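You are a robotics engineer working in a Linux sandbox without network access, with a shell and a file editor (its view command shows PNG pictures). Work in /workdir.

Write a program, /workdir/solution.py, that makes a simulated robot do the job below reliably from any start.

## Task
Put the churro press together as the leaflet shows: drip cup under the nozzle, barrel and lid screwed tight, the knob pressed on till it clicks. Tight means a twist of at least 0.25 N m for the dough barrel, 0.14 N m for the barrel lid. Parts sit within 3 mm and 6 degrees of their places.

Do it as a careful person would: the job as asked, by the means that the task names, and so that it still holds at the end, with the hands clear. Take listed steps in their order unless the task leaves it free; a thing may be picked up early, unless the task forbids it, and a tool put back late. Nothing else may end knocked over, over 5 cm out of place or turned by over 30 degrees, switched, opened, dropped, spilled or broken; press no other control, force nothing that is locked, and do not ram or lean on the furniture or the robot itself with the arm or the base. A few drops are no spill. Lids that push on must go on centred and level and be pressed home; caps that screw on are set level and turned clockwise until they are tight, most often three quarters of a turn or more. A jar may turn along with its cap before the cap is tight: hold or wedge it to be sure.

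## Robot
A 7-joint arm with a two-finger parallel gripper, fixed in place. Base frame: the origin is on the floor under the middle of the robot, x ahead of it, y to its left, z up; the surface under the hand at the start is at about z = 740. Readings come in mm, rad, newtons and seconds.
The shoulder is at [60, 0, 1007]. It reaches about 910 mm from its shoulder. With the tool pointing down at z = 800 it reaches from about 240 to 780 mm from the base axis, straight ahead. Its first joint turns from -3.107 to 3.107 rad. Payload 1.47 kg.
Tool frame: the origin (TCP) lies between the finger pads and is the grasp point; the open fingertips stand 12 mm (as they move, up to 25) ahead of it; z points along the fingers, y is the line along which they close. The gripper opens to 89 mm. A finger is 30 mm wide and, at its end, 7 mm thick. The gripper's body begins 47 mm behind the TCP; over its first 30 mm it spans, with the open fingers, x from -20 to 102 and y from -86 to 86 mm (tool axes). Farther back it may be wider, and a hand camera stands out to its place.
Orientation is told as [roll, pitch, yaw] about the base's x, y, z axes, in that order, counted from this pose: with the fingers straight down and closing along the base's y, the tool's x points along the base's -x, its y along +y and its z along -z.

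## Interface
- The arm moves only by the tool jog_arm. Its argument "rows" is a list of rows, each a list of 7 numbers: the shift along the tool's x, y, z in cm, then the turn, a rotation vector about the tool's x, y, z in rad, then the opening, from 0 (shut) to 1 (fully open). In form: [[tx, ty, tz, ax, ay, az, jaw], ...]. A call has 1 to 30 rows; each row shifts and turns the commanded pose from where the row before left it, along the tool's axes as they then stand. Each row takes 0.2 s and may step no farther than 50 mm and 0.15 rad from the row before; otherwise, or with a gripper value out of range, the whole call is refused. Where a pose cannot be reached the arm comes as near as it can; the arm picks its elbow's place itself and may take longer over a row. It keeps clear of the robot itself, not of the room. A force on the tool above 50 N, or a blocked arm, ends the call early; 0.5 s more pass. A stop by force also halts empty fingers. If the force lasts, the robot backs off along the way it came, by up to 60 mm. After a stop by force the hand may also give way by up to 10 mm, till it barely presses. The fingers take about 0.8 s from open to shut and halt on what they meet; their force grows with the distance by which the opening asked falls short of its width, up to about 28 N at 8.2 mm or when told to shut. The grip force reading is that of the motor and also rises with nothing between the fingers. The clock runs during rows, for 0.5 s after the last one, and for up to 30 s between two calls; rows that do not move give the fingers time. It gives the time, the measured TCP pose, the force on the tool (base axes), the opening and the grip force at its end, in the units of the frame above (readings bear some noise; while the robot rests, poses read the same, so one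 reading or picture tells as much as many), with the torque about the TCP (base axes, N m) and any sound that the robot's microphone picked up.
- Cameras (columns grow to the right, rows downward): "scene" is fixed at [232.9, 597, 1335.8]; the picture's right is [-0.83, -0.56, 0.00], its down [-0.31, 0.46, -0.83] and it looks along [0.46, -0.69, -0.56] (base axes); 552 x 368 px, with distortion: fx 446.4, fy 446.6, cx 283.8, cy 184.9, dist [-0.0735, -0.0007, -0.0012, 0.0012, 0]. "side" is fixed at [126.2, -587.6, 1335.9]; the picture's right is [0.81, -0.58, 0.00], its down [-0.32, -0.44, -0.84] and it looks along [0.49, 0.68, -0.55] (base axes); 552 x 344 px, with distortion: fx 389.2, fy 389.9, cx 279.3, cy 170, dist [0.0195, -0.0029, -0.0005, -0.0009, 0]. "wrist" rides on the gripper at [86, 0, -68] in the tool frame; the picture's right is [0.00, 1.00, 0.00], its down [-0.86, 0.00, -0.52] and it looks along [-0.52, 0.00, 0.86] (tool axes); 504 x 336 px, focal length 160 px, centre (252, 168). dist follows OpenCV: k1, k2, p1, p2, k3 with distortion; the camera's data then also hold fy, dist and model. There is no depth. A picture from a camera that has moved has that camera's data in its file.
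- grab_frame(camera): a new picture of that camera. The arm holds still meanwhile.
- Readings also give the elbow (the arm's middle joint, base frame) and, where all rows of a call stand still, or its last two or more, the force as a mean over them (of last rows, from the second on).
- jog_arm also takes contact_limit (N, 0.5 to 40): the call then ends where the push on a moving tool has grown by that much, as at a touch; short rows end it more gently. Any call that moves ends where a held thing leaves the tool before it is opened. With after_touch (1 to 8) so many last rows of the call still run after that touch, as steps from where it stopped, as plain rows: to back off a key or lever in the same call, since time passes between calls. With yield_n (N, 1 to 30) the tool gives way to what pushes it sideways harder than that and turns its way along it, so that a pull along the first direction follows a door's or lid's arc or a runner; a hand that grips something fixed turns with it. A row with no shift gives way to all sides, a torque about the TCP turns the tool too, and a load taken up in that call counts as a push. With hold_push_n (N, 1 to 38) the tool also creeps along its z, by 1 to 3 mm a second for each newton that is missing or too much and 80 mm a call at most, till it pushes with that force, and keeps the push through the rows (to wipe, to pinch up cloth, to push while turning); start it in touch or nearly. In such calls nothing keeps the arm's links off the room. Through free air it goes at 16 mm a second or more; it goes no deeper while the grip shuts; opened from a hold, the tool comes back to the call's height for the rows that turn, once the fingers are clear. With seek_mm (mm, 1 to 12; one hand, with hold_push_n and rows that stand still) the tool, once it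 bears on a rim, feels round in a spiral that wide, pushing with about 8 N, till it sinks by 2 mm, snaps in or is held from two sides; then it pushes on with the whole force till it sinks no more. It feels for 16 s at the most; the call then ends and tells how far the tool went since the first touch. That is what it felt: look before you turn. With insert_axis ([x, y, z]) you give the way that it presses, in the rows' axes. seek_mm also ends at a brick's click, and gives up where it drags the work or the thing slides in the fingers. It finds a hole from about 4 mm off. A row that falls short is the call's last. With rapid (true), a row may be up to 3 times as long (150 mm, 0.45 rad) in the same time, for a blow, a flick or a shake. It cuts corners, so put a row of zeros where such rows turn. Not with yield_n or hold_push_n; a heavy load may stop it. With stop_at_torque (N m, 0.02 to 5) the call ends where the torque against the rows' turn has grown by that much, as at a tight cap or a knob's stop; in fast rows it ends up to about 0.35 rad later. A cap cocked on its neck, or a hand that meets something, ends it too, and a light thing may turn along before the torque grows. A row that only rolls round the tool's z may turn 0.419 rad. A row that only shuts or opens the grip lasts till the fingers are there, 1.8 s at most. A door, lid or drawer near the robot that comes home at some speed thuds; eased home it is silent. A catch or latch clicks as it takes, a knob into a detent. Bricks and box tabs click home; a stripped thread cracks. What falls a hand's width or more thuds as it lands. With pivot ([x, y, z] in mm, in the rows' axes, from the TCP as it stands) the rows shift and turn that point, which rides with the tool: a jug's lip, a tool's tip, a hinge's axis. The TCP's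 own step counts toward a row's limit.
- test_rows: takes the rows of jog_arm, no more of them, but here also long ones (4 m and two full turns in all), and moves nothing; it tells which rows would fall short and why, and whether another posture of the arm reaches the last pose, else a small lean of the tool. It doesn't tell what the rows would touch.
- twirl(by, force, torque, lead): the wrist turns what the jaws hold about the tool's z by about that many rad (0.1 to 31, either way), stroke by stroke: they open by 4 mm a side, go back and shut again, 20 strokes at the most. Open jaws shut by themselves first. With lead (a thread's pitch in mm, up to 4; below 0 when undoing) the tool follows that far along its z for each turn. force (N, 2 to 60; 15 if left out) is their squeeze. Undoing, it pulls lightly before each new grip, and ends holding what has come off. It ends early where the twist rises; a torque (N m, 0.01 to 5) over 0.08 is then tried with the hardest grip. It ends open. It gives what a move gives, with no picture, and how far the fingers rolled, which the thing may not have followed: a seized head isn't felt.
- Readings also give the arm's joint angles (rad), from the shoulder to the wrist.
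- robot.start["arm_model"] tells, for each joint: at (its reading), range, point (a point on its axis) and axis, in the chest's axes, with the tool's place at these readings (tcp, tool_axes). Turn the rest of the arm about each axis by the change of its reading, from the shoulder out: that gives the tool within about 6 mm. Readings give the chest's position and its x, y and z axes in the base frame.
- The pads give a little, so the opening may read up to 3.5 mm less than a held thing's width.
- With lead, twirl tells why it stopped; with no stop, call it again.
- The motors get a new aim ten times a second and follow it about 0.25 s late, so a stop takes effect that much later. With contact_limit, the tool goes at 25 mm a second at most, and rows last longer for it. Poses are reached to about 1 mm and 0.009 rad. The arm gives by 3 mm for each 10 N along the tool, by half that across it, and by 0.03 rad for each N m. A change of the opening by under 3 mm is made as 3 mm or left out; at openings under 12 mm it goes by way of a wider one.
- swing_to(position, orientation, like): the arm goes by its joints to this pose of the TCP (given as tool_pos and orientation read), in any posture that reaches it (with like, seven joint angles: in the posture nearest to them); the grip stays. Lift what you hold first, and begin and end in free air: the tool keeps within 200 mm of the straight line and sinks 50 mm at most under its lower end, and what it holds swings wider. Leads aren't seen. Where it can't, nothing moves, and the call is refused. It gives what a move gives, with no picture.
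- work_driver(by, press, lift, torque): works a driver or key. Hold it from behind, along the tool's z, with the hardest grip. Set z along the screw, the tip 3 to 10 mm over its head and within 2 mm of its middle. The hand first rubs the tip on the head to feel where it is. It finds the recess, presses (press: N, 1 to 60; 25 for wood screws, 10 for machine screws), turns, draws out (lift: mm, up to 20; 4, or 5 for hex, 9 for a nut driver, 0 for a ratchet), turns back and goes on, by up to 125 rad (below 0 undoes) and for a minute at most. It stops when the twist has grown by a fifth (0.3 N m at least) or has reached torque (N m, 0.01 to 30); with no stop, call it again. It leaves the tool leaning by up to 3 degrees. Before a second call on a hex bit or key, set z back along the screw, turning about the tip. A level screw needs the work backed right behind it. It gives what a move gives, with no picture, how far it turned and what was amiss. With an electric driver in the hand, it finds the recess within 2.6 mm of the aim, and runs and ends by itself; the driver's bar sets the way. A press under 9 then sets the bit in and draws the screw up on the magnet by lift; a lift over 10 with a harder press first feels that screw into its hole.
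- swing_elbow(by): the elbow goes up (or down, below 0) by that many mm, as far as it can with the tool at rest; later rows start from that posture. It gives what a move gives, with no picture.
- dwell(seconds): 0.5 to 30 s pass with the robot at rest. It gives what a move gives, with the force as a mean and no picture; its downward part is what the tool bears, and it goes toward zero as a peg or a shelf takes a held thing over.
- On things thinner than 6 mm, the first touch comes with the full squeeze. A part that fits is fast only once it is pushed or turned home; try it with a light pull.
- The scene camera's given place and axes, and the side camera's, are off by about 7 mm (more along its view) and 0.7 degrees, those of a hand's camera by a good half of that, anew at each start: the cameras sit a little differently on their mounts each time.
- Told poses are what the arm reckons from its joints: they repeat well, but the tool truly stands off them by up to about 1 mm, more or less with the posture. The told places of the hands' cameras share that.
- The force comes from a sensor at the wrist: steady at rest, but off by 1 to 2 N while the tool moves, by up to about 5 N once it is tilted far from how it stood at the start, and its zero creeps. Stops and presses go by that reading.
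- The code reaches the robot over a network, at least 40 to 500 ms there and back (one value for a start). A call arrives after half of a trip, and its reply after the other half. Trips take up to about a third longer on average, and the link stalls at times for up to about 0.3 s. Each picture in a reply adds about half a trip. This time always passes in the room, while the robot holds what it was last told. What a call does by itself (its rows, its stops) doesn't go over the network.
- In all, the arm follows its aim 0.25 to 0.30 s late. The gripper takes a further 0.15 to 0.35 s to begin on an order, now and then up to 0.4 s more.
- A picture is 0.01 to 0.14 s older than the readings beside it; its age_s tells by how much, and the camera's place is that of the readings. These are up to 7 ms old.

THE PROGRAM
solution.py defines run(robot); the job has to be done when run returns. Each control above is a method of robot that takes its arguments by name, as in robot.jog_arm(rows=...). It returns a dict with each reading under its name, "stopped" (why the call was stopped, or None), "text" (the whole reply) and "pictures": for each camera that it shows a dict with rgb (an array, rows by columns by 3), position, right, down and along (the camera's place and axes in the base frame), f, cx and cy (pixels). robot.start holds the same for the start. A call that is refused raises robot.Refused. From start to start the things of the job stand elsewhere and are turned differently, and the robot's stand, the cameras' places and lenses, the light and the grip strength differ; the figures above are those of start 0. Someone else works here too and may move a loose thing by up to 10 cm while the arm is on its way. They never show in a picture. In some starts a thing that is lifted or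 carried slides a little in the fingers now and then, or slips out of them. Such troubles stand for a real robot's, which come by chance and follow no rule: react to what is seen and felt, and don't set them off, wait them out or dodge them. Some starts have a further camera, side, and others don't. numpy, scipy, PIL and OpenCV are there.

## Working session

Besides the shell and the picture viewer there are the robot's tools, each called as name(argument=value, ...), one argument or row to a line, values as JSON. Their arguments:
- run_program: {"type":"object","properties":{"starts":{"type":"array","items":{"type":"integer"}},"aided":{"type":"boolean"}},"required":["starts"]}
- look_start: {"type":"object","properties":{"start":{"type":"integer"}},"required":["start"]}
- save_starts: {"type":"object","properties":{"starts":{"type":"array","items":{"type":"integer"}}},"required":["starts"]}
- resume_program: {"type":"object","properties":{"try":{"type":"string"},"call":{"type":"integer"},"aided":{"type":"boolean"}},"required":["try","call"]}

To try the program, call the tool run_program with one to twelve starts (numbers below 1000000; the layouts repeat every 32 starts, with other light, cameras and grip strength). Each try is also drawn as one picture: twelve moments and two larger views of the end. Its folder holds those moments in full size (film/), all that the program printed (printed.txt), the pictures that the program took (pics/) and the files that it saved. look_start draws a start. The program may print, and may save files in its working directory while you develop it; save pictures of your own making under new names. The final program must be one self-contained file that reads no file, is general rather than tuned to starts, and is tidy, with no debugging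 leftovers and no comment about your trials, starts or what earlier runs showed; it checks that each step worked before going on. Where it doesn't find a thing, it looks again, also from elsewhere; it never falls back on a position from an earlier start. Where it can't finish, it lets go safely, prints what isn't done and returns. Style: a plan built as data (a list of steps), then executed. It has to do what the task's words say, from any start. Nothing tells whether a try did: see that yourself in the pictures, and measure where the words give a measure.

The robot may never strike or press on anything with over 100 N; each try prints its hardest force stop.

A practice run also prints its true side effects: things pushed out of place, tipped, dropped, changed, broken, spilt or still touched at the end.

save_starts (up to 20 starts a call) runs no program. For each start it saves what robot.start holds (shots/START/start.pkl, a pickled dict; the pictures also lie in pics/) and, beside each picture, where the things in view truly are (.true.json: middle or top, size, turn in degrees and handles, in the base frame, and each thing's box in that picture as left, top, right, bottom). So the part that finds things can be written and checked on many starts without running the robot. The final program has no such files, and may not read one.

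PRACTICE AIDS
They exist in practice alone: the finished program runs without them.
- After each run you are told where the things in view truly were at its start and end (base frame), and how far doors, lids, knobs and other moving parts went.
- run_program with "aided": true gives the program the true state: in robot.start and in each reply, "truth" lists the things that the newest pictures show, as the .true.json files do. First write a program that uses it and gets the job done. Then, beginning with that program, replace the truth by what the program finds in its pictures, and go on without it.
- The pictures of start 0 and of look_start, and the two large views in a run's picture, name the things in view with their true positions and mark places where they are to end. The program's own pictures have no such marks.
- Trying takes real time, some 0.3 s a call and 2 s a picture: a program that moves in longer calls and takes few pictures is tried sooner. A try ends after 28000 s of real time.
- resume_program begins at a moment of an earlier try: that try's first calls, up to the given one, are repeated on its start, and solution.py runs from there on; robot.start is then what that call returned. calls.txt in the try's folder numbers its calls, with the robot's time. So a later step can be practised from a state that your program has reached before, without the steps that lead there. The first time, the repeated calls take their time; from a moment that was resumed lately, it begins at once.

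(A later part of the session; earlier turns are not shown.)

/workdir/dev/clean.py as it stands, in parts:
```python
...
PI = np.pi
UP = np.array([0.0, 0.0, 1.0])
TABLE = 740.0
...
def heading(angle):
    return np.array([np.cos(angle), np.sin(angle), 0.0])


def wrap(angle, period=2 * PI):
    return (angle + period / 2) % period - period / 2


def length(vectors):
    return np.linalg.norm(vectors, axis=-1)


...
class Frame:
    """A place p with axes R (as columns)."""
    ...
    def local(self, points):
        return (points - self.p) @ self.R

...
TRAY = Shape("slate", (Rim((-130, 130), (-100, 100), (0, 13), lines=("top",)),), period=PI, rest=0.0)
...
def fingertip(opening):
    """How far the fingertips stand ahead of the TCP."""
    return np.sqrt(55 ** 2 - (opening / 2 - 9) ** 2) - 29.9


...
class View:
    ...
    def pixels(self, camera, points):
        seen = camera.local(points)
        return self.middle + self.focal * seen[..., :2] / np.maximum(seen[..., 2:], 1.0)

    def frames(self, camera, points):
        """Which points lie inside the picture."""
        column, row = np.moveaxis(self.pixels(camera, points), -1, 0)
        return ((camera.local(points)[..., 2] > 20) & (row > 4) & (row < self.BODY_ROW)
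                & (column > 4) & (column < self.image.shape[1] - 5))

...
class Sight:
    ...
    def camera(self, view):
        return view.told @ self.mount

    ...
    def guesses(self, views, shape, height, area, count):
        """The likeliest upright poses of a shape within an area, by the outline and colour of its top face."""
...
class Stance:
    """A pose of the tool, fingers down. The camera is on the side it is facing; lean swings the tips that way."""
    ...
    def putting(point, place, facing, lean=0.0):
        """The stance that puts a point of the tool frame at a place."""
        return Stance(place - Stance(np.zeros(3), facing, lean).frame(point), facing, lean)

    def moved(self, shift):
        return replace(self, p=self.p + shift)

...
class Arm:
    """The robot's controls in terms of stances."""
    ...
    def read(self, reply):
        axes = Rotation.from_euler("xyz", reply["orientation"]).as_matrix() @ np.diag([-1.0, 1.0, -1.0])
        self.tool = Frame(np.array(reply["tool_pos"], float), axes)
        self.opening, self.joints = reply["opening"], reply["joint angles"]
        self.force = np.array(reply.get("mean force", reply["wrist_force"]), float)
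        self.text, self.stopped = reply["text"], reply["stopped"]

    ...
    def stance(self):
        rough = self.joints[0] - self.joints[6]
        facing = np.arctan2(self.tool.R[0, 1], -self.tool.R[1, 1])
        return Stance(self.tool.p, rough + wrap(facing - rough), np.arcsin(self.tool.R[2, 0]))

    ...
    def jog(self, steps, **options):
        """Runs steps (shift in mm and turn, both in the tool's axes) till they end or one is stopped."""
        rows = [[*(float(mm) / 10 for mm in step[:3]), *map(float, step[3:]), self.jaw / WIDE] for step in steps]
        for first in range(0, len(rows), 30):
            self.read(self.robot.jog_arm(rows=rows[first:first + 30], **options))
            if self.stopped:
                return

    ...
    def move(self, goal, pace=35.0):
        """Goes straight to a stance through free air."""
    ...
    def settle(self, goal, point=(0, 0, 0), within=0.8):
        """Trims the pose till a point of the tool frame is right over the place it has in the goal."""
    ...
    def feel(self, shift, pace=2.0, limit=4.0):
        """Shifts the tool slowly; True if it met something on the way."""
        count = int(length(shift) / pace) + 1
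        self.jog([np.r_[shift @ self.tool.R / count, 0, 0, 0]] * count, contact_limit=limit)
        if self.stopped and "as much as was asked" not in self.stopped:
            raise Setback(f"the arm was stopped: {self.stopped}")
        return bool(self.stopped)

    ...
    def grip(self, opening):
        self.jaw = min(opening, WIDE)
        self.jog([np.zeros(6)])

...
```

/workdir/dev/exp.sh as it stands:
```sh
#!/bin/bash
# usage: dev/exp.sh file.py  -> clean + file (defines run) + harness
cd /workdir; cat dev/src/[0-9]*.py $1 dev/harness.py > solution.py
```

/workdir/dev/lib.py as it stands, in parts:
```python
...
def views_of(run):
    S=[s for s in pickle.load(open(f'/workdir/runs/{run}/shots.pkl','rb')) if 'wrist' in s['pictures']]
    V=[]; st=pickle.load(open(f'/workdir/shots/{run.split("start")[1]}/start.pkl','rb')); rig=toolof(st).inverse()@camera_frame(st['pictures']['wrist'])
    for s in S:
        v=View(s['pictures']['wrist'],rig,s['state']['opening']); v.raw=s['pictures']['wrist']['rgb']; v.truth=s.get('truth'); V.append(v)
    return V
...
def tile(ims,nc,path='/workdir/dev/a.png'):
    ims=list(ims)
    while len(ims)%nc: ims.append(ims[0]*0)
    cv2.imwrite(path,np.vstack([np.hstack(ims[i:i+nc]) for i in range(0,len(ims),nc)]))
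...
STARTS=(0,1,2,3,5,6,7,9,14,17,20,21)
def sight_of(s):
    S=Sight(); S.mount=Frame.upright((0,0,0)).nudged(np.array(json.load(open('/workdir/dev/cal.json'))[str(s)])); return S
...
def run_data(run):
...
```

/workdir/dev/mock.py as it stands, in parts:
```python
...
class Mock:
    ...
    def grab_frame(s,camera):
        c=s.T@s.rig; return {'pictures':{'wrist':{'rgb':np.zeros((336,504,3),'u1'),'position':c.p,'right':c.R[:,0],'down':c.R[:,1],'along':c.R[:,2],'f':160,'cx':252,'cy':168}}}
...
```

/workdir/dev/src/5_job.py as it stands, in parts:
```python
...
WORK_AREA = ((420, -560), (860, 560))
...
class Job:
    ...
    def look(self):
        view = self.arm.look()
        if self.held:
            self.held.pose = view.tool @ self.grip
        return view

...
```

run_program(
  starts=[1],
  aided=true,
)

```text
start 1: the program ran to its end; ended at 429 s after 208 calls; force stops 0; side effects: none; picture: runs/021_start1/film.png
truly, at the start (base frame, mm): press stand middle [635.0, -30.0, 787.0], turned -90.0 degrees; drip cup middle [570.0, -225.0, 753.0], turned -90.0 degrees; star nozzle middle [585.0, 255.0, 753.0], turned -90.0 degrees; sealing ring middle [585.0, 168.0, 755.0], turned -90.0 degrees; plunger middle [705.0, 165.0, 827.0], turned -90.0 degrees; cross handle middle [660.0, -270.0, 753.0], turned -90.0 degrees; dough barrel middle [705.0, 250.0, 799.0], turned -90.0 degrees; barrel lid middle [570.0, -312.0, 753.0], turned -90.0 degrees; top knob middle [727.0, -270.0, 756.0], turned -90.0 degrees; grey spares tray middle [645.0, -270.0, 746.0], turned -90.0 degrees
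truly, at the end (base frame, mm): press stand middle [635.0, -30.0, 787.0], turned -90.0 degrees; drip cup middle [654.0, -29.0, 763.0], turned -101.0 degrees; star nozzle middle [654.0, -30.0, 809.0], turned -151.0 degrees; sealing ring middle [652.0, -30.0, 821.0], turned -173.0 degrees; plunger middle [654.0, -31.0, 907.0], turned -107.0 degrees; cross handle middle [660.0, -270.0, 753.0], turned -90.0 degrees; dough barrel middle [653.0, -30.0, 879.0], turned -135.0 degrees; barrel lid middle [570.0, -312.0, 753.0], turned -90.0 degrees; top knob middle [727.0, -270.0, 756.0], turned -90.0 degrees; churro press leaflet middle [905.0, 43.0, 873.0], turned -91.0 degrees
While trying to lay the sealing ring on the nozzle: the arm was stopped: stopped in row 3: the held thing left the tool; the commanded pose is now the measured one
While trying to lay the sealing ring on the nozzle: the sealing ring is not in the fingers as it should be
While trying to put the plunger into the barrel: the plunger is not seated
While trying to put the plunger into the barrel: the stand is not where it was
While trying to put the plunger into the barrel: the stand is not where it was
Not done: put the plunger into the barrel; screw the barrel lid tight; put the cross handle on the rod; press the top knob on till it clicks; take the hand away
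calls 208 pics 53 cpu 29
```

```bash
cd /workdir; cut -c1-160 runs/021_start1/log.txt | sed -n '/present sealing/,/present dough/p' | sed -n '8,200p' | grep -v "^#[0-9]* PIC" | awk '/jog/{if($0~/o(3[0-9]|4[0-9])\.|stopped|limit/)print;next}{print}' | head -64
```

```text
     confirm dough barrel ok 0.76/0.67 [705.7 250.8 742.8] y0.0 tilt0.0 d[-0.   0.8 -0.2] err[ 0.7  0.8 -1.2] true[705.0, 250.0, 799.0] y-90 tilt0
     confirm plunger ok 0.71/0.61 [705.6 165.1 744. ] y0.0 tilt0.0 d[-0.2  0.7 -0.2] err[ 0.6  0.1 -0. ] true[705.0, 165.0, 827.0] y-90 tilt0
     confirm sealing ring ok 0.65/0.52 [584.9 168.1 751. ] y0.0 tilt0.0 d[-0.1  0.4  0. ] err[-0.1  0.1 -1. ] true[585.0, 168.0, 755.0] y-90 tilt0
#79 jog_5 {'contact_limit': 5.0} t146.0 [585.1, 167.6, 777.9] [0.004, 0.0, -1.637] F[-0.2, 0.2, -0.1] o70.9 g0.0  
#80 jog_1  t147.7 [585.5, 167.9, 782.7] [0.002, 0.0, -1.637] F[-1.83, -0.72, 4.58] o32.9 g3.3  
#81 jog_3  t148.9 [585.5, 166.9, 799.3] [0.002, 0.0, -1.637] F[-0.5, 0.2, -0.1] o31.9 g0.1 stopped in row 3: the held thing left the tool; the commanded pose is
!!!! SETBACK the arm was stopped: stopped in row 3: the held thing left the tool; the commanded pose is now the measured one
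== recover sealing ring
     confirm sealing ring FAILED 0.23/0.12 [584.6 167.7 767.1] y86.4 tilt0.1 d[0. 0. 0.] err[-3.3 -0.3 15.1] true[588.0, 168.0, 755.0] y-89 tilt0
!!!! SETBACK the sealing ring is not in the fingers as it should be
== locate sealing ring
     confirm stand ok 0.72/0.40 [653.5 -29.2 739.9] y-179.9 tilt0.0 d[ 0.1 -0.2 -0.1] err[ 0.5  0.8 -0.1] true[635.0, -30.0, 787.0] y-90 tilt0
     confirm sealing ring FAILED 0.52/0.06 [653.5 -29.2 818. ] y86.4 tilt0.0 d[0. 0. 0.] err[  65.5 -197.2   66. ] true[588.0, 168.0, 755.0] y-89 tilt0
     confirm sealing ring FAILED 0.57/0.06 [653.5 -29.2 824. ] y86.4 tilt0.0 d[0. 0. 0.] err[  65.5 -197.2   72. ] true[588.0, 168.0, 755.0] y-89 tilt0
     confirm sealing ring FAILED 0.58/0.06 [653.5 -29.2 830. ] y86.4 tilt0.0 d[0. 0. 0.] err[  65.5 -197.2   78. ] true[588.0, 168.0, 755.0] y-89 tilt0
== find 
     search sealing ring ok 0.74/0.64 0.42/0.02 [586.7 168.3 751.4] y0.0 tilt0.0  err[-1.3  0.3 -0.6] true[588.0, 168.0, 755.0] y-89 tilt0
== present sealing ring
== pick sealing ring
     confirm sealing ring ok 0.75/0.38 [587.9 167.8 751. ] y0.0 tilt0.0 d[ 1.2 -0.6 -0.3] err[-0.1 -0.2 -1. ] true[588.0, 168.0, 755.0] y-89 tilt0
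     confirm dough barrel ok 0.75/0.67 [706.1 251.  742.9] y0.0 tilt0.0 d[0.4 0.2 0.1] err[ 0.1  1.  -1.1] true[706.0, 250.0, 799.0] y-90 tilt0
     confirm plunger ok 0.72/0.60 [706.4 165.3 743.8] y0.0 tilt0.0 d[ 0.8  0.2 -0.1] err[ 0.4  0.3 -0.2] true[706.0, 165.0, 827.0] y-90 tilt0
     confirm sealing ring ok 0.61/0.50 [587.7 168.3 751.1] y0.0 tilt0.0 d[-0.2  0.6  0. ] err[-0.3  0.3 -0.9] true[588.0, 168.0, 755.0] y-89 tilt0
#101 jog_5 {'contact_limit': 5.0} t180.9 [587.6, 167.9, 777.8] [-0.002, 0.0, -1.632] F[0.0, -0.1, -0.2] o70.9 g0.0  
#102 jog_1  t183.3 [589.1, 168.6, 782.7] [-0.002, 0.0, -1.632] F[-0.31, -0.13, 3.68] o31.9 g0.0 stopped in row 1: the held thing left the tool; the commanded po
#103 jog_3  t184.8 [589.6, 168.7, 807.4] [0.0, 0.0, -1.632] F[0.0, -0.1, -0.3] o31.9 g0.1  
     confirm sealing ring FAILED 0.26/0.13 [588.4 169.3 775.4] y86.4 tilt0.1 d[0. 0. 0.] err[ 1.4  1.3 23.4] true[587.0, 168.0, 755.0] y-86 tilt0
!!!! SETBACK the sealing ring is not in the fingers as it should be
== recover sealing ring
     confirm sealing ring FAILED 0.25/0.15 [588.3 169.4 775.2] y86.4 tilt0.1 d[0. 0. 0.] err[ 1.3  1.4 23.2] true[587.0, 168.0, 755.0] y-86 tilt0
!!!! SETBACK the sealing ring is not in the fingers as it should be
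== locate sealing ring
     confirm stand ok 0.73/0.39 [653.5 -28.9 739.8] y-179.9 tilt0.0 d[ 0.1  0.3 -0.2] err[ 0.5  1.1 -0.2] true[635.0, -30.0, 787.0] y-90 tilt0
     confirm sealing ring FAILED 0.55/0.06 [653.5 -28.9 818. ] y86.4 tilt0.0 d[0. 0. 0.] err[  66.5 -196.9   66. ] true[587.0, 168.0, 755.0] y-86 tilt0
     confirm sealing ring FAILED 0.55/0.06 [653.5 -28.9 824. ] y86.4 tilt0.0 d[0. 0. 0.] err[  66.5 -196.9   72. ] true[587.0, 168.0, 755.0] y-86 tilt0
     confirm sealing ring FAILED 0.54/0.06 [653.5 -28.9 830. ] y86.4 tilt0.0 d[0. 0. 0.] err[  66.5 -196.9   78. ] true[587.0, 168.0, 755.0] y-86 tilt0
== find 
     search sealing ring ok 0.72/0.65 0.39/0.01 [585.2 168.8 750.8] y0.0 tilt0.0  err[-1.8  0.8 -1.2] true[587.0, 168.0, 755.0] y-86 tilt0
== present sealing ring
== pick sealing ring
     confirm sealing ring ok 0.80/0.34 [586.6 167.9 750.6] y0.0 tilt0.0 d[ 1.4 -0.9 -0.2] err[-0.4 -0.1 -1.4] true[587.0, 168.0, 755.0] y-86 tilt0
     confirm dough barrel ok 0.72/0.67 [706. 251. 743.] y0.0 tilt0.0 d[-0.1 -0.1  0.1] err[ 0.  1. -1.] true[706.0, 250.0, 799.0] y-90 tilt0
     confirm plunger ok 0.68/0.58 [706.2 165.3 743.7] y0.0 tilt0.0 d[-0.2 -0.  -0.1] err[ 0.2  0.3 -0.3] true[706.0, 165.0, 827.0] y-90 tilt0
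     confirm sealing ring ok 0.65/0.52 [586.7 168.3 750.7] y0.0 tilt0.0 d[0.1 0.4 0.1] err[-0.3  0.3 -1.3] true[587.0, 168.0, 755.0] y-86 tilt0
#126 jog_5 {'contact_limit': 5.0} t220.2 [587.0, 167.9, 777.9] [0.003, 0.0, -1.626] F[-0.3, -0.3, -0.1] o70.9 g0.0  
#127 jog_1  t222.1 [587.0, 167.9, 778.7] [0.002, 0.0, -1.626] F[-0.52, -0.14, 0.54] o33.6 g4.7  
#128 jog_3  t223.6 [586.5, 167.9, 802.1] [0.002, 0.0, -1.626] F[-0.4, -0.1, -0.5] o33.6 g4.1  
     confirm sealing ring ok 0.45/0.36 [586.4 169.4 775.4] y86.4 tilt0.2 d[0.2 0.6 1.3] err[-0.6  1.4 -0.6] true[587.0, 168.0, 779.0] y-86 tilt0
#130 jog_3  t225.8 [586.9, 168.4, 885.8] [0.0, 0.0, -1.626] F[-0.3, -0.1, -0.2] o33.6 g4.4  
#131 jog_14  t229.7 [629.4, -28.3, 885.9] [-0.002, -0.009, 3.091] F[-0.2, -0.2, 0.1] o33.6 g4.4  
#132 jog_1  t230.8 [631.0, -28.1, 886.3] [-0.002, -0.007, 3.093] F[-0.6, 0.1, -0.2] o33.6 g4.7  
     confirm sealing ring ok 0.57/0.59 [633.6 -27.9 861.1] y-3.2 tilt2.1 d[ 1.  -0.2  1.4] err[1.5 1.1 1.1] true[632.0, -29.0, 863.0] y-175 tilt0
     confirm stand ok 0.63/0.36 [653.6 -29.  740.2] y-179.8 tilt0.0 d[ 0.1 -0.1  0.2] err[0.6 0.9 0.2] true[635.0, -30.0, 787.0] y-90 tilt0
#134 jog_3  t232.9 [651.8, -30.1, 865.9] [0.003, -0.038, 3.091] F[-0.5, 0.0, -0.2] o33.6 g4.2  
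     confirm sealing ring ok 0.59/0.59 [654.7 -29.4 841.9] y-3.3 tilt1.4 d[1.3 0.  1.2] err[2.7 1.6 1.9] true[652.0, -31.0, 843.0] y-175 tilt2
#136 jog_2  t234.8 [651.5, -28.8, 861.3] [0.005, -0.056, 3.091] F[-0.5, 0.0, 0.0] o33.6 g4.3  
#137 jog_2 {'contact_limit': 4.0} t236.1 [651.4, -28.8, 859.9] [0.005, -0.057, 3.091] F[-0.3, 0.0, 0.1] o33.6 g3.9  
== let_go 
== check_seated sealing ring
     confirm stand ok 0.69/0.38 [653.2 -29.  739.7] y-179.9 tilt0.0 d[-0.4  0.  -0.3] err[ 0.2  1.  -0.3] true[635.0, -30.0, 787.0] y-90 tilt0
     confirm sealing ring ok 0.58/0.53 [652.5 -28.9 818. ] y-3.4 tilt0.4 d[-0.7  0.  -0. ] err[ 0.6  1.  -0. ] true[652.0, -30.0, 821.0] y-173 tilt0
== present dough barrel
```

```bash
cd /workdir; cat > dev/t3.py <<'E'
exec(open('/workdir/dev/lib.py').read())
V,F=run_data('021_start1')
f=[f for f in F if 'ring' in f['name'] and f['kind']=='confirm'][2]; S=f['S']; v=f['views'][-1]; print(v.call,v.tool.p)
cam=S.camera(v); ims=[]
for z in (752,744):
    g=np.stack(np.meshgrid(np.arange(-40,40,.16),np.arange(-40,40,.16),indexing='ij'),-1)
    P=np.dstack([585+g[...,0],168+g[...,1],0*g[...,0]+z])
    im=cv2.remap(v.raw[...,::-1],v.pixels(cam,P).astype('f4'),None,cv2.INTER_CUBIC); im=cv2.convertScaleAbs(im,alpha=1.8)
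    for k in np.arange(0,500,31.25).astype(int): im[k,::4]=255; im[::4,k]=255
    ims.append(im)
tile(ims,2)
E
python dev/t3.py
```

```text
78 [585.39 167.57 795.41]
```

View /workdir/dev/a.png

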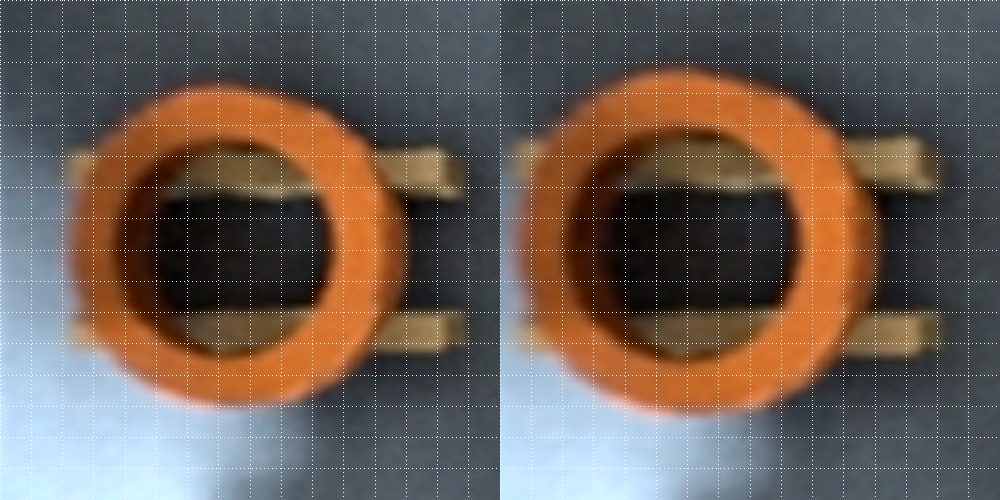

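```bash
cd /workdir; cat > dev/e1.py <<'E'
def run(robot):
    robot.start["pictures"]=robot.grab_frame(camera="wrist")["pictures"]
    a=Arm(robot); f=-PI/2+2*PI*0
    f=a.stance.facing+wrap(PI/2-a.stance.facing,PI)
    def ring():
        a.look(); t=_TR['sealing ring']; return np.array(t['centre'],float),t['tilt']
    def st(): return f"z{a.tool.p[2]:.1f} tip{a.tool.p[2]-fingertip(a.opening):.1f} o{a.opening} g{robot.last['finger_force']} F{a.force[2]} {'LEFT' if a.stopped else ''}"
    def trial(tip,squeezes,shift=(0,0,0)):
        c,_=ring(); a.grip(58); g=Stance(np.r_[c[:2],tip+fingertip(49)],f); a.move(g.moved(15*UP)); a.settle(g.moved(15*UP)); a.feel(-15*UP,2.,3.); 
        if not a.stopped: a.settle(g)
        out=f"tip49={a.tool.p[2]-fingertip(49):.1f} ring{c[2]} "; z0=a.tool.p[2]
        for k,s in enumerate(squeezes):
            a.grip(s); out+=f"| {s}: {st()} "
            if k==0: a.jog([np.r_[0,0,-5,0,0,0]]*3)
        c,t=ring(); out+=f"| {st()} ring-tip {c[2]-(a.tool.p[2]-fingertip(a.opening)):.1f} tilt{t} dxy{c[:2]-a.tool.p[:2]}"; print(out)
        a.move(Stance(np.r_[585+shift[0],168+shift[1],a.tool.p[2]],f)); a.feel((z0+3+shift[2]-a.tool.p[2])*UP,3.,3.); a.grip(58); a.move(a.stance.moved(15*UP))
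    for args in ((750,[36]),(750,[36,0]),(752,[36,0]),(753.5,[36,0]),(754.5,[0]),(755.5,[0]),(750,[36,0],(0,55,-2)),(746.5,[36,0],(0,55,0)),(745,[36,0],(0,55,0)),(744,[0],(0,55,0)),(746.5,[0],(0,55,0))):
        try: trial(*args)
        except Setback as e: print(args,e); a.grip(58); a.move(a.stance.moved(15*UP))
E
dev/exp.sh dev/e1.py
```

```text
(no output)
```

resume_program(
  try="021_start1",
  call=78,
  aided=true,
)

```text
start 1: the program ran to its end; ended at 328 s after 131 calls; force stops 0; side effects: none; picture: runs/022_start1/film.png
truly, at the start (base frame, mm): press stand middle [635.0, -30.0, 787.0], turned -90.0 degrees; drip cup middle [570.0, -225.0, 753.0], turned -90.0 degrees; star nozzle middle [585.0, 255.0, 753.0], turned -90.0 degrees; sealing ring middle [585.0, 168.0, 755.0], turned -90.0 degrees; plunger middle [705.0, 165.0, 827.0], turned -90.0 degrees; cross handle middle [660.0, -270.0, 753.0], turned -90.0 degrees; dough barrel middle [705.0, 250.0, 799.0], turned -90.0 degrees; barrel lid middle [570.0, -312.0, 753.0], turned -90.0 degrees; top knob middle [727.0, -270.0, 756.0], turned -90.0 degrees; grey spares tray middle [645.0, -270.0, 746.0], turned -90.0 degrees
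truly, at the end (base frame, mm): press stand middle [635.0, -30.0, 787.0], turned -90.0 degrees; drip cup middle [654.0, -29.0, 763.0], turned -101.0 degrees; star nozzle middle [654.0, -30.0, 809.0], turned -151.0 degrees; sealing ring middle [690.0, 170.0, 747.0], turned -101.0 degrees; plunger middle [772.0, 172.0, 827.0], turned -88.0 degrees; cross handle middle [660.0, -270.0, 753.0], turned -90.0 degrees; dough barrel middle [767.0, 257.0, 799.0], turned -87.0 degrees; barrel lid middle [570.0, -312.0, 753.0], turned -90.0 degrees; top knob middle [727.0, -270.0, 756.0], turned -90.0 degrees; grey parts tray middle [708.0, 214.0, 746.0], turned -88.0 degrees; churro press leaflet middle [932.0, 39.0, 873.0], turned -95.0 degrees
tip49=749.8 ring755.0 | 36: z773.1 tip748.8 o37.2 g3.2 F0.6  | z787.9 tip763.6 o37.2 g2.9 F-0.3  ring-tip 6.4 tilt0 dxy[-0.2 -1. ]
tip49=749.9 ring755.0 | 36: z773.2 tip748.9 o37.2 g2.5 F0.5  | 0: z787.5 tip762.4 o14.8 g0.0 F-0.25  | z787.1 tip762.0 o14.8 g0.0 F-0.25  ring-tip -6.0 tilt26 dxy[9.8 0.4]
(750, [36, 0]) the arm was stopped: stopped in row 1: the held thing left the tool; the commanded pose is now the measured one
tip49=752.1 ring757.0 | 36: z776.5 tip752.2 o36.5 g1.8 F1.23  | 0: z790.0 tip765.6 o0.0 g22.8 F0.05  | z790.0 tip765.7 o0.0 g22.8 F0.05  ring-tip -10.7 tilt4 dxy[-2.9  1.5]
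tip49=753.0 ring755.0 | 36: z776.8 tip752.5 o37.2 g2.8 F0.53  | 0: z791.5 tip766.6 o26.8 g0.0 F-0.18 LEFT | z791.2 tip766.2 o26.8 g0.0 F-0.18 LEFT ring-tip -11.2 tilt1 dxy[ 0.1 -0.3]
tip49=754.3 ring751.0 | 0: z776.9 tip752.5 o0.0 g22.8 F-0.12  | z792.1 tip767.7 o0.0 g22.7 F-0.3  ring-tip -20.7 tilt0 dxy[ 4.  -0.3]
tip49=754.6 ring747.0 | 0: z778.3 tip753.9 o0.0 g21.2 F-0.09  | z792.6 tip768.2 o0.0 g20.7 F-0.4  ring-tip -21.2 tilt0 dxy[-0.4  0.3]
tip49=750.5 ring747.0 | 36: z776.2 tip751.8 o35.9 g0.1 F3.98  | 0: z787.6 tip763.2 o0.0 g22.0 F-0.14  | z787.1 tip762.8 o0.0 g22.0 F-0.14  ring-tip -15.8 tilt0 dxy[11.9  0.3]
tip49=750.3 ring747.0 | 36: z776.4 tip752.1 o36.9 g0.4 F2.47  | 0: z787.8 tip763.4 o0.0 g22.8 F-0.2  | z787.4 tip763.0 o0.0 g22.8 F-0.2  ring-tip -16.0 tilt0 dxy[8.5 0.3]
tip49=750.5 ring747.0 | 36: z774.4 tip750.0 o35.9 g0.0 F1.88  | 0: z788.4 tip764.0 o0.0 g21.9 F-0.11  | z787.8 tip763.5 o0.0 g21.9 F-0.11  ring-tip -16.5 tilt0 dxy[0.8 1.5]
tip49=750.3 ring747.0 | 0: z774.3 tip749.9 o0.0 g22.7 F2.04  | z787.8 tip763.4 o0.0 g22.8 F0.0  ring-tip -16.4 tilt0 dxy[-4.7 -0.7]
tip49=750.4 ring747.0 | 0: z776.0 tip751.6 o0.0 g20.5 F3.33  | z787.9 tip763.6 o0.0 g20.1 F-0.4  ring-tip -16.6 tilt0 dxy[25.9  0.2]
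calls 131 pics 23 cpu 1
```

```bash
cd /workdir; cat > dev/e1.py <<'E'
def run(robot):
    robot.start["pictures"]=robot.grab_frame(camera="wrist")["pictures"]
    a=Arm(robot); f0=a.stance.facing+wrap(PI/2-a.stance.facing,PI)
    def ring():
        a.look(); t=_TR['sealing ring']; return np.array(t['centre'],float),t['tilt']
    def st(): return f"tip{a.tool.p[2]-fingertip(a.opening):.1f} o{a.opening} g{robot.last['finger_force']} F{a.force[2]} {'LEFT' if a.stopped else ''}"
    def trial(hold,df,ex=0,to=None):
        f=f0+df; c,_=ring(); a.grip(25); g=Stance.putting((ex,-16,fingertip(25)),c+(hold-3)*UP,f); a.move(g.moved(20*UP)); a.settle(g.moved(12*UP),within=.5); hit=a.feel((g.p[2]-a.tool.p[2])*UP,1.2,3.)
        out=f"h{hold} df{df} ex{ex} ring{c[2]} hit{hit} {st()} "; z0=a.tool.p[2]
        a.grip(0); out+=f"| {st()} "; a.jog([np.r_[0,0,-5,0,0,0]]*4)
        c,t=ring(); out+=f"| {st()} under-tip {c[2]-3-(a.tool.p[2]-fingertip(a.opening)):.1f} tilt{t} xy{a.tool.local(c)[:2]}"; print(out)
        if a.opening>5:
            if to is not None: a.move(a.stance.moved(to[0]*heading(PI/2))); z0+=to[1]
            a.feel((z0+1-a.tool.p[2])*UP,2.,3.)
        a.grip(25); a.move(a.stance.moved(20*UP))
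    for args in ((1,0),(1,1.5),(2,.7),(3,0),(1,0,1.5),(1,0,0,(62,-8)),(1,0),(2,1),(3,0),(1,0,-2)):
        try: trial(*args)
        except Setback as e: print(args,e); a.grip(25); a.move(a.stance.moved(20*UP))
E
dev/exp.sh dev/e1.py
```

```text
(no output)
```

resume_program(
  try="021_start1",
  call=78,
  aided=true,
)

```text
start 1: the program ran to its end; ended at 339 s after 126 calls; force stops 0; side effects: churro seal is still touched; picture: runs/023_start1/film.png
truly, at the start (base frame, mm): press stand middle [635.0, -30.0, 787.0], turned -90.0 degrees; drip cup middle [570.0, -225.0, 753.0], turned -90.0 degrees; star nozzle middle [585.0, 255.0, 753.0], turned -90.0 degrees; sealing ring middle [585.0, 168.0, 755.0], turned -90.0 degrees; plunger middle [705.0, 165.0, 827.0], turned -90.0 degrees; cross handle middle [660.0, -270.0, 753.0], turned -90.0 degrees; dough barrel middle [705.0, 250.0, 799.0], turned -90.0 degrees; barrel lid middle [570.0, -312.0, 753.0], turned -90.0 degrees; top knob middle [727.0, -270.0, 756.0], turned -90.0 degrees; grey spares tray middle [645.0, -270.0, 746.0], turned -90.0 degrees
truly, at the end (base frame, mm): press stand middle [635.0, -30.0, 787.0], turned -90.0 degrees; drip cup middle [654.0, -29.0, 763.0], turned -101.0 degrees; star nozzle middle [654.0, -30.0, 809.0], turned -151.0 degrees; sealing ring middle [540.0, 211.0, 964.0], turned -89.0 degrees; plunger middle [705.0, 165.0, 827.0], turned -90.0 degrees; cross handle middle [660.0, -270.0, 753.0], turned -90.0 degrees; dough barrel middle [705.0, 250.0, 799.0], turned -90.0 degrees; barrel lid middle [570.0, -312.0, 753.0], turned -90.0 degrees; top knob middle [727.0, -270.0, 756.0], turned -90.0 degrees; grey parts tray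 middle [645.0, 210.0, 746.0], turned -90.0 degrees; churro press leaflet middle [905.0, 43.0, 873.0], turned -91.0 degrees
h1 df0 ex0 ring755.0 hitFalse tip753.6 o24.9 g0.1 F-0.2  | tip753.7 o15.6 g27.8 F-0.19  | tip773.2 o15.6 g27.9 F-0.4  under-tip -1.2 tilt0 xy[ -1.2 -15.9]
h1 df1.5 ex0 ring776.0 hitFalse tip773.5 o24.9 g0.1 F0.0  | tip773.6 o15.6 g27.7 F-0.1  | tip793.6 o15.2 g27.7 F-0.1  under-tip -0.6 tilt0 xy[ -0.  -17.2]
h2 df0.7 ex0 ring796.0 hitFalse tip794.4 o24.3 g0.2 F-0.2  | tip794.6 o15.6 g28.0 F-0.11  | tip814.1 o15.2 g28.0 F-0.1  under-tip -1.1 tilt0 xy[ -0.3 -16.9]
h3 df0 ex0 ring817.0 hitFalse tip816.6 o24.3 g0.1 F-0.3  | tip816.6 o15.6 g27.5 F-0.14  | tip837.1 o15.2 g28.0 F-0.1  under-tip -1.1 tilt0 xy[ -1.2 -16.7]
h1 df0 ex1.5 ring839.0 hitFalse tip837.5 o24.9 g0.0 F-0.5  | tip837.6 o15.6 g27.8 F-0.09  | tip856.7 o15.6 g28.1 F-0.2  under-tip -0.7 tilt0 xy[ -0.3 -16.2]
h1 df0 ex0 ring861.0 hitFalse tip858.9 o24.3 g0.1 F-0.4  | tip859.0 o15.6 g28.1 F-0.16  | tip878.7 o15.6 g27.4 F-0.4  under-tip -0.7 tilt0 xy[ -1.2 -16.5]
h1 df0 ex0 ring874.0 hitFalse tip872.1 o24.3 g0.1 F-0.1  | tip872.1 o15.6 g28.1 F-0.11  | tip891.4 o15.6 g28.0 F-0.2  under-tip -1.4 tilt0 xy[ -0.7 -16. ]
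h2 df1 ex0 ring896.0 hitFalse tip895.2 o24.3 g0.1 F0.1  | tip895.3 o15.6 g28.1 F0.1  | tip914.6 o15.2 g28.2 F0.0  under-tip -1.6 tilt0 xy[ -0.4 -16.7]
h3 df0 ex0 ring918.0 hitFalse tip918.3 o24.3 g0.1 F-0.1  | tip918.1 o15.6 g27.7 F-0.1  | tip937.4 o15.6 g27.9 F0.0  under-tip -0.4 tilt0 xy[ -0.5 -16.7]
h1 df0 ex-2 ring942.0 hitFalse tip941.0 o24.9 g0.1 F0.1  | tip940.8 o15.6 g27.9 F0.04  | tip959.7 o15.6 g28.3 F0.1  under-tip -0.7 tilt0 xy[ -0.3 -15.9]
calls 126 pics 21 cpu 1
```

```bash
cd /workdir; cat > dev/e1.py <<'E'
def run(robot):
    robot.start["pictures"]=robot.grab_frame(camera="wrist")["pictures"]
    a=Arm(robot); f=a.stance.facing+wrap(PI/2-a.stance.facing,PI)
    def ring():
        a.look(); t=_TR['sealing ring']; return np.array(t['centre'],float),t['tilt']
    def st(): return f"tip{a.tool.p[2]-fingertip(a.opening)-u[0]:.1f} o{a.opening} g{robot.last['finger_force']} F{a.force[2]} {'LEFT' if a.stopped else ''}"
    u=[0]
    def trial(hold,sq,to=None):
        c,_=ring(); u[0]=c[2]-3; a.grip(58); g=Stance(np.r_[c[:2],u[0]+hold+fingertip(sq+1)],f); a.move(g.moved(12*UP)); a.settle(g.moved(12*UP)); hit=a.feel((g.p[2]-a.tool.p[2])*UP,2.,3.)
        if not hit: a.settle(g)
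        out=f"h{hold} s{sq} ring{c[2]} hit{hit} {st()} "; z0=a.tool.p[2]
        a.grip(sq); out+=f"| {st()} "; a.jog([np.r_[0,0,-5,0,0,0]]*4)
        a.jog([np.r_[20,0,0,0,0,0],np.r_[-40,0,0,0,0,0],np.r_[20,0,0,0,0,0]])
        c,t=ring(); d=c[2]-3-(a.tool.p[2]-fingertip(a.opening)); out+=f"| {st()} under-tip {d:.1f} tilt{t} xy{a.tool.local(c)[:2]}"; print(out)
        if d>-6:
            if to is not None: a.move(Stance(np.r_[to[0],to[1],a.tool.p[2]],f)); z0+=to[2]
            a.feel((z0+2-a.tool.p[2])*UP,2.,3.)
        a.grip(58); a.move(a.stance.moved(15*UP))
    P=(590,240,-8)
    for args in ((-1,36,(585,168,0)),(0.5,36,(585,168,0)),(0,39,(585,168,0)),(-1,34,P),(0,36,P[:2]+(0,)),(1,36),(2,36),(0,39),(1,39),(-1,36),(0,33),(0,30)):
        try: trial(*args)
        except Setback as e: print(args,e); a.grip(58); a.move(a.stance.moved(15*UP))
E
dev/exp.sh dev/e1.py
```

```text
(no output)
```

resume_program(
  try="021_start1",
  call=78,
  aided=true,
)

```text
start 1: the program ran to its end; ended at 362 s after 146 calls; force stops 0; side effects: none; picture: runs/024_start1/film.png
truly, at the start (base frame, mm): press stand middle [635.0, -30.0, 787.0], turned -90.0 degrees; drip cup middle [570.0, -225.0, 753.0], turned -90.0 degrees; star nozzle middle [585.0, 255.0, 753.0], turned -90.0 degrees; sealing ring middle [585.0, 168.0, 755.0], turned -90.0 degrees; plunger middle [705.0, 165.0, 827.0], turned -90.0 degrees; cross handle middle [660.0, -270.0, 753.0], turned -90.0 degrees; dough barrel middle [705.0, 250.0, 799.0], turned -90.0 degrees; barrel lid middle [570.0, -312.0, 753.0], turned -90.0 degrees; top knob middle [727.0, -270.0, 756.0], turned -90.0 degrees; grey spares tray middle [645.0, -270.0, 746.0], turned -90.0 degrees
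truly, at the end (base frame, mm): press stand middle [635.0, -30.0, 787.0], turned -90.0 degrees; drip cup middle [654.0, -29.0, 763.0], turned -101.0 degrees; star nozzle middle [654.0, -30.0, 809.0], turned -151.0 degrees; sealing ring middle [593.0, 239.0, 747.0], turned -91.0 degrees; plunger middle [707.0, 165.0, 827.0], turned -90.0 degrees; cross handle middle [660.0, -270.0, 753.0], turned -90.0 degrees; dough barrel middle [707.0, 250.0, 799.0], turned -90.0 degrees; barrel lid middle [570.0, -312.0, 753.0], turned -90.0 degrees; top knob middle [727.0, -270.0, 756.0], turned -90.0 degrees; grey parts tray middle [647.0, 210.0, 746.0], turned -90.0 degrees; churro press leaflet middle [905.0, 43.0, 873.0], turned -91.0 degrees
h-1 s36 ring755.0 hitFalse tip1.6 o58.0 g0.1 F-0.1  | tip-0.3 o37.2 g2.8 F0.35  | tip19.0 o37.2 g2.5 F-0.6  under-tip 1.0 tilt0 xy[-0.7  0.4]
h0.5 s36 ring755.0 hitFalse tip4.1 o58.0 g0.1 F0.0  | tip2.5 o37.2 g3.0 F1.52  | tip20.9 o37.2 g2.7 F-0.2  under-tip -1.9 tilt0 xy[-0.8  0.5]
h0 s39 ring755.0 hitFalse tip2.6 o58.0 g0.0 F-0.3  | tip-0.2 o39.5 g1.9 F0.15  | tip19.3 o39.5 g1.9 F-0.1  under-tip 0.7 tilt0 xy[-0.4  0.2]
h-1 s34 ring755.0 hitFalse tip1.3 o58.3 g0.0 F0.0  | tip0.1 o35.5 g4.0 F1.1 LEFT | tip20.0 o35.1 g3.9 F-0.2  under-tip 1.0 tilt0 xy[-0.2  0.5]
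h0 s36 ring747.0 hitFalse tip3.2 o58.0 g0.0 F-0.1  | tip-0.1 o37.2 g2.9 F0.19  | tip19.7 o37.2 g2.5 F-0.1  under-tip 0.3 tilt0 xy[-0.5  0.6]
h1 s36 ring747.0 hitFalse tip4.6 o58.0 g0.1 F-0.1  | tip2.9 o37.2 g2.9 F1.66  | tip20.4 o37.2 g2.8 F-0.1  under-tip -2.4 tilt0 xy[0.4 0.4]
h2 s36 ring747.0 hitFalse tip4.8 o58.0 g0.1 F-0.2  | tip3.5 o37.2 g2.9 F1.23  | tip21.4 o35.9 g0.1 F0.0 LEFT under-tip -21.4 tilt0 xy[ 3.  -0.6]
h0 s39 ring747.0 hitFalse tip3.0 o58.0 g0.0 F0.0  | tip0.8 o40.1 g2.1 F0.83  | tip18.3 o39.5 g1.9 F0.0  under-tip -0.3 tilt0 xy[-0.2  0.6]
h1 s39 ring747.0 hitFalse tip4.5 o58.3 g0.0 F0.1  | tip1.6 o38.0 g2.7 F0.25  | tip20.5 o38.0 g2.5 F-0.2  under-tip -1.5 tilt0 xy[0.4 0.5]
h-1 s36 ring747.0 hitFalse tip1.7 o58.0 g0.1 F-0.2  | tip-0.1 o37.2 g2.8 F1.43  | tip18.4 o37.2 g3.2 F-0.3  under-tip 0.6 tilt0 xy[0.1 0.6]
h0 s33 ring747.0 hitFalse tip3.5 o58.0 g0.1 F-0.3  | tip0.7 o34.8 g3.4 F0.49  | tip20.0 o34.4 g3.6 F0.1  under-tip -0.0 tilt0 xy[0.3 0.5]
h0 s30 ring747.0 hitFalse tip2.9 o58.3 g0.0 F0.2  | tip0.4 o31.9 g6.9 F1.6  | tip18.6 o31.9 g5.3 F-0.1  under-tip 0.4 tilt0 xy[-0.3  0.7]
calls 146 pics 25 cpu 1
```

```bash
cd /workdir; cat > dev/t3.py <<'E'
exec(open('/workdir/dev/lib.py').read())
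ims=[]
for s in STARTS:
    S=sight_of(s); V=views_of(f'009_start{s}')
    T={t['name']:t for v in V for t in v.truth or []}
    c=np.array(T['sealing ring']['centre'],float); tr=S.guesses(V[:3],TRAY,TABLE,WORK_AREA,2); tr=min(tr,key=lambda p:length(p.p-c))
    v=min([v for v in V if v.frames(S.camera(v),c)],key=lambda v:length(v.told.p-c))
    g=np.stack(np.meshgrid(np.arange(-50,50,.5),np.arange(-50,50,.5),[0],indexing='ij'),-1)[:,:,0]
    im=cv2.remap(v.raw[...,::-1],v.pixels(S.camera(v),Frame(c,tr.R)(g)).astype('f4'),None,cv2.INTER_CUBIC); ims.append(im)
    print(s,tr.local(c)[:2],round(np.degrees(wrap(tr.yaw-np.radians(T['sealing ring']['yaw']+90),PI)),1),end=' ; ')
tile(ims,6)
E
python dev/t3.py
```

```text
0 [-62.2  -44.15] -1.1 ; 1 [-59.2 -44.1] -1.1 ; 2 [-60.77 -40.88] 1.1 ; 3 [-61.29 -39.66] 0.2 ; 5 [-60.19 -42.63] -0.7 ; 6 [-63.25 -41.17] -0.1 ; 7 [-60.73 -38.88] 0.1 ; 9 [-60.41 -41.71] 0.2 ; 14 [-61.23 -42.14] -1.1 ; 17 [-60.69 -36.88] 1.1 ; 20 [-58.73 -38.92] 0.1 ; 21 [-58.2  -44.08] -1.1 ; 
```

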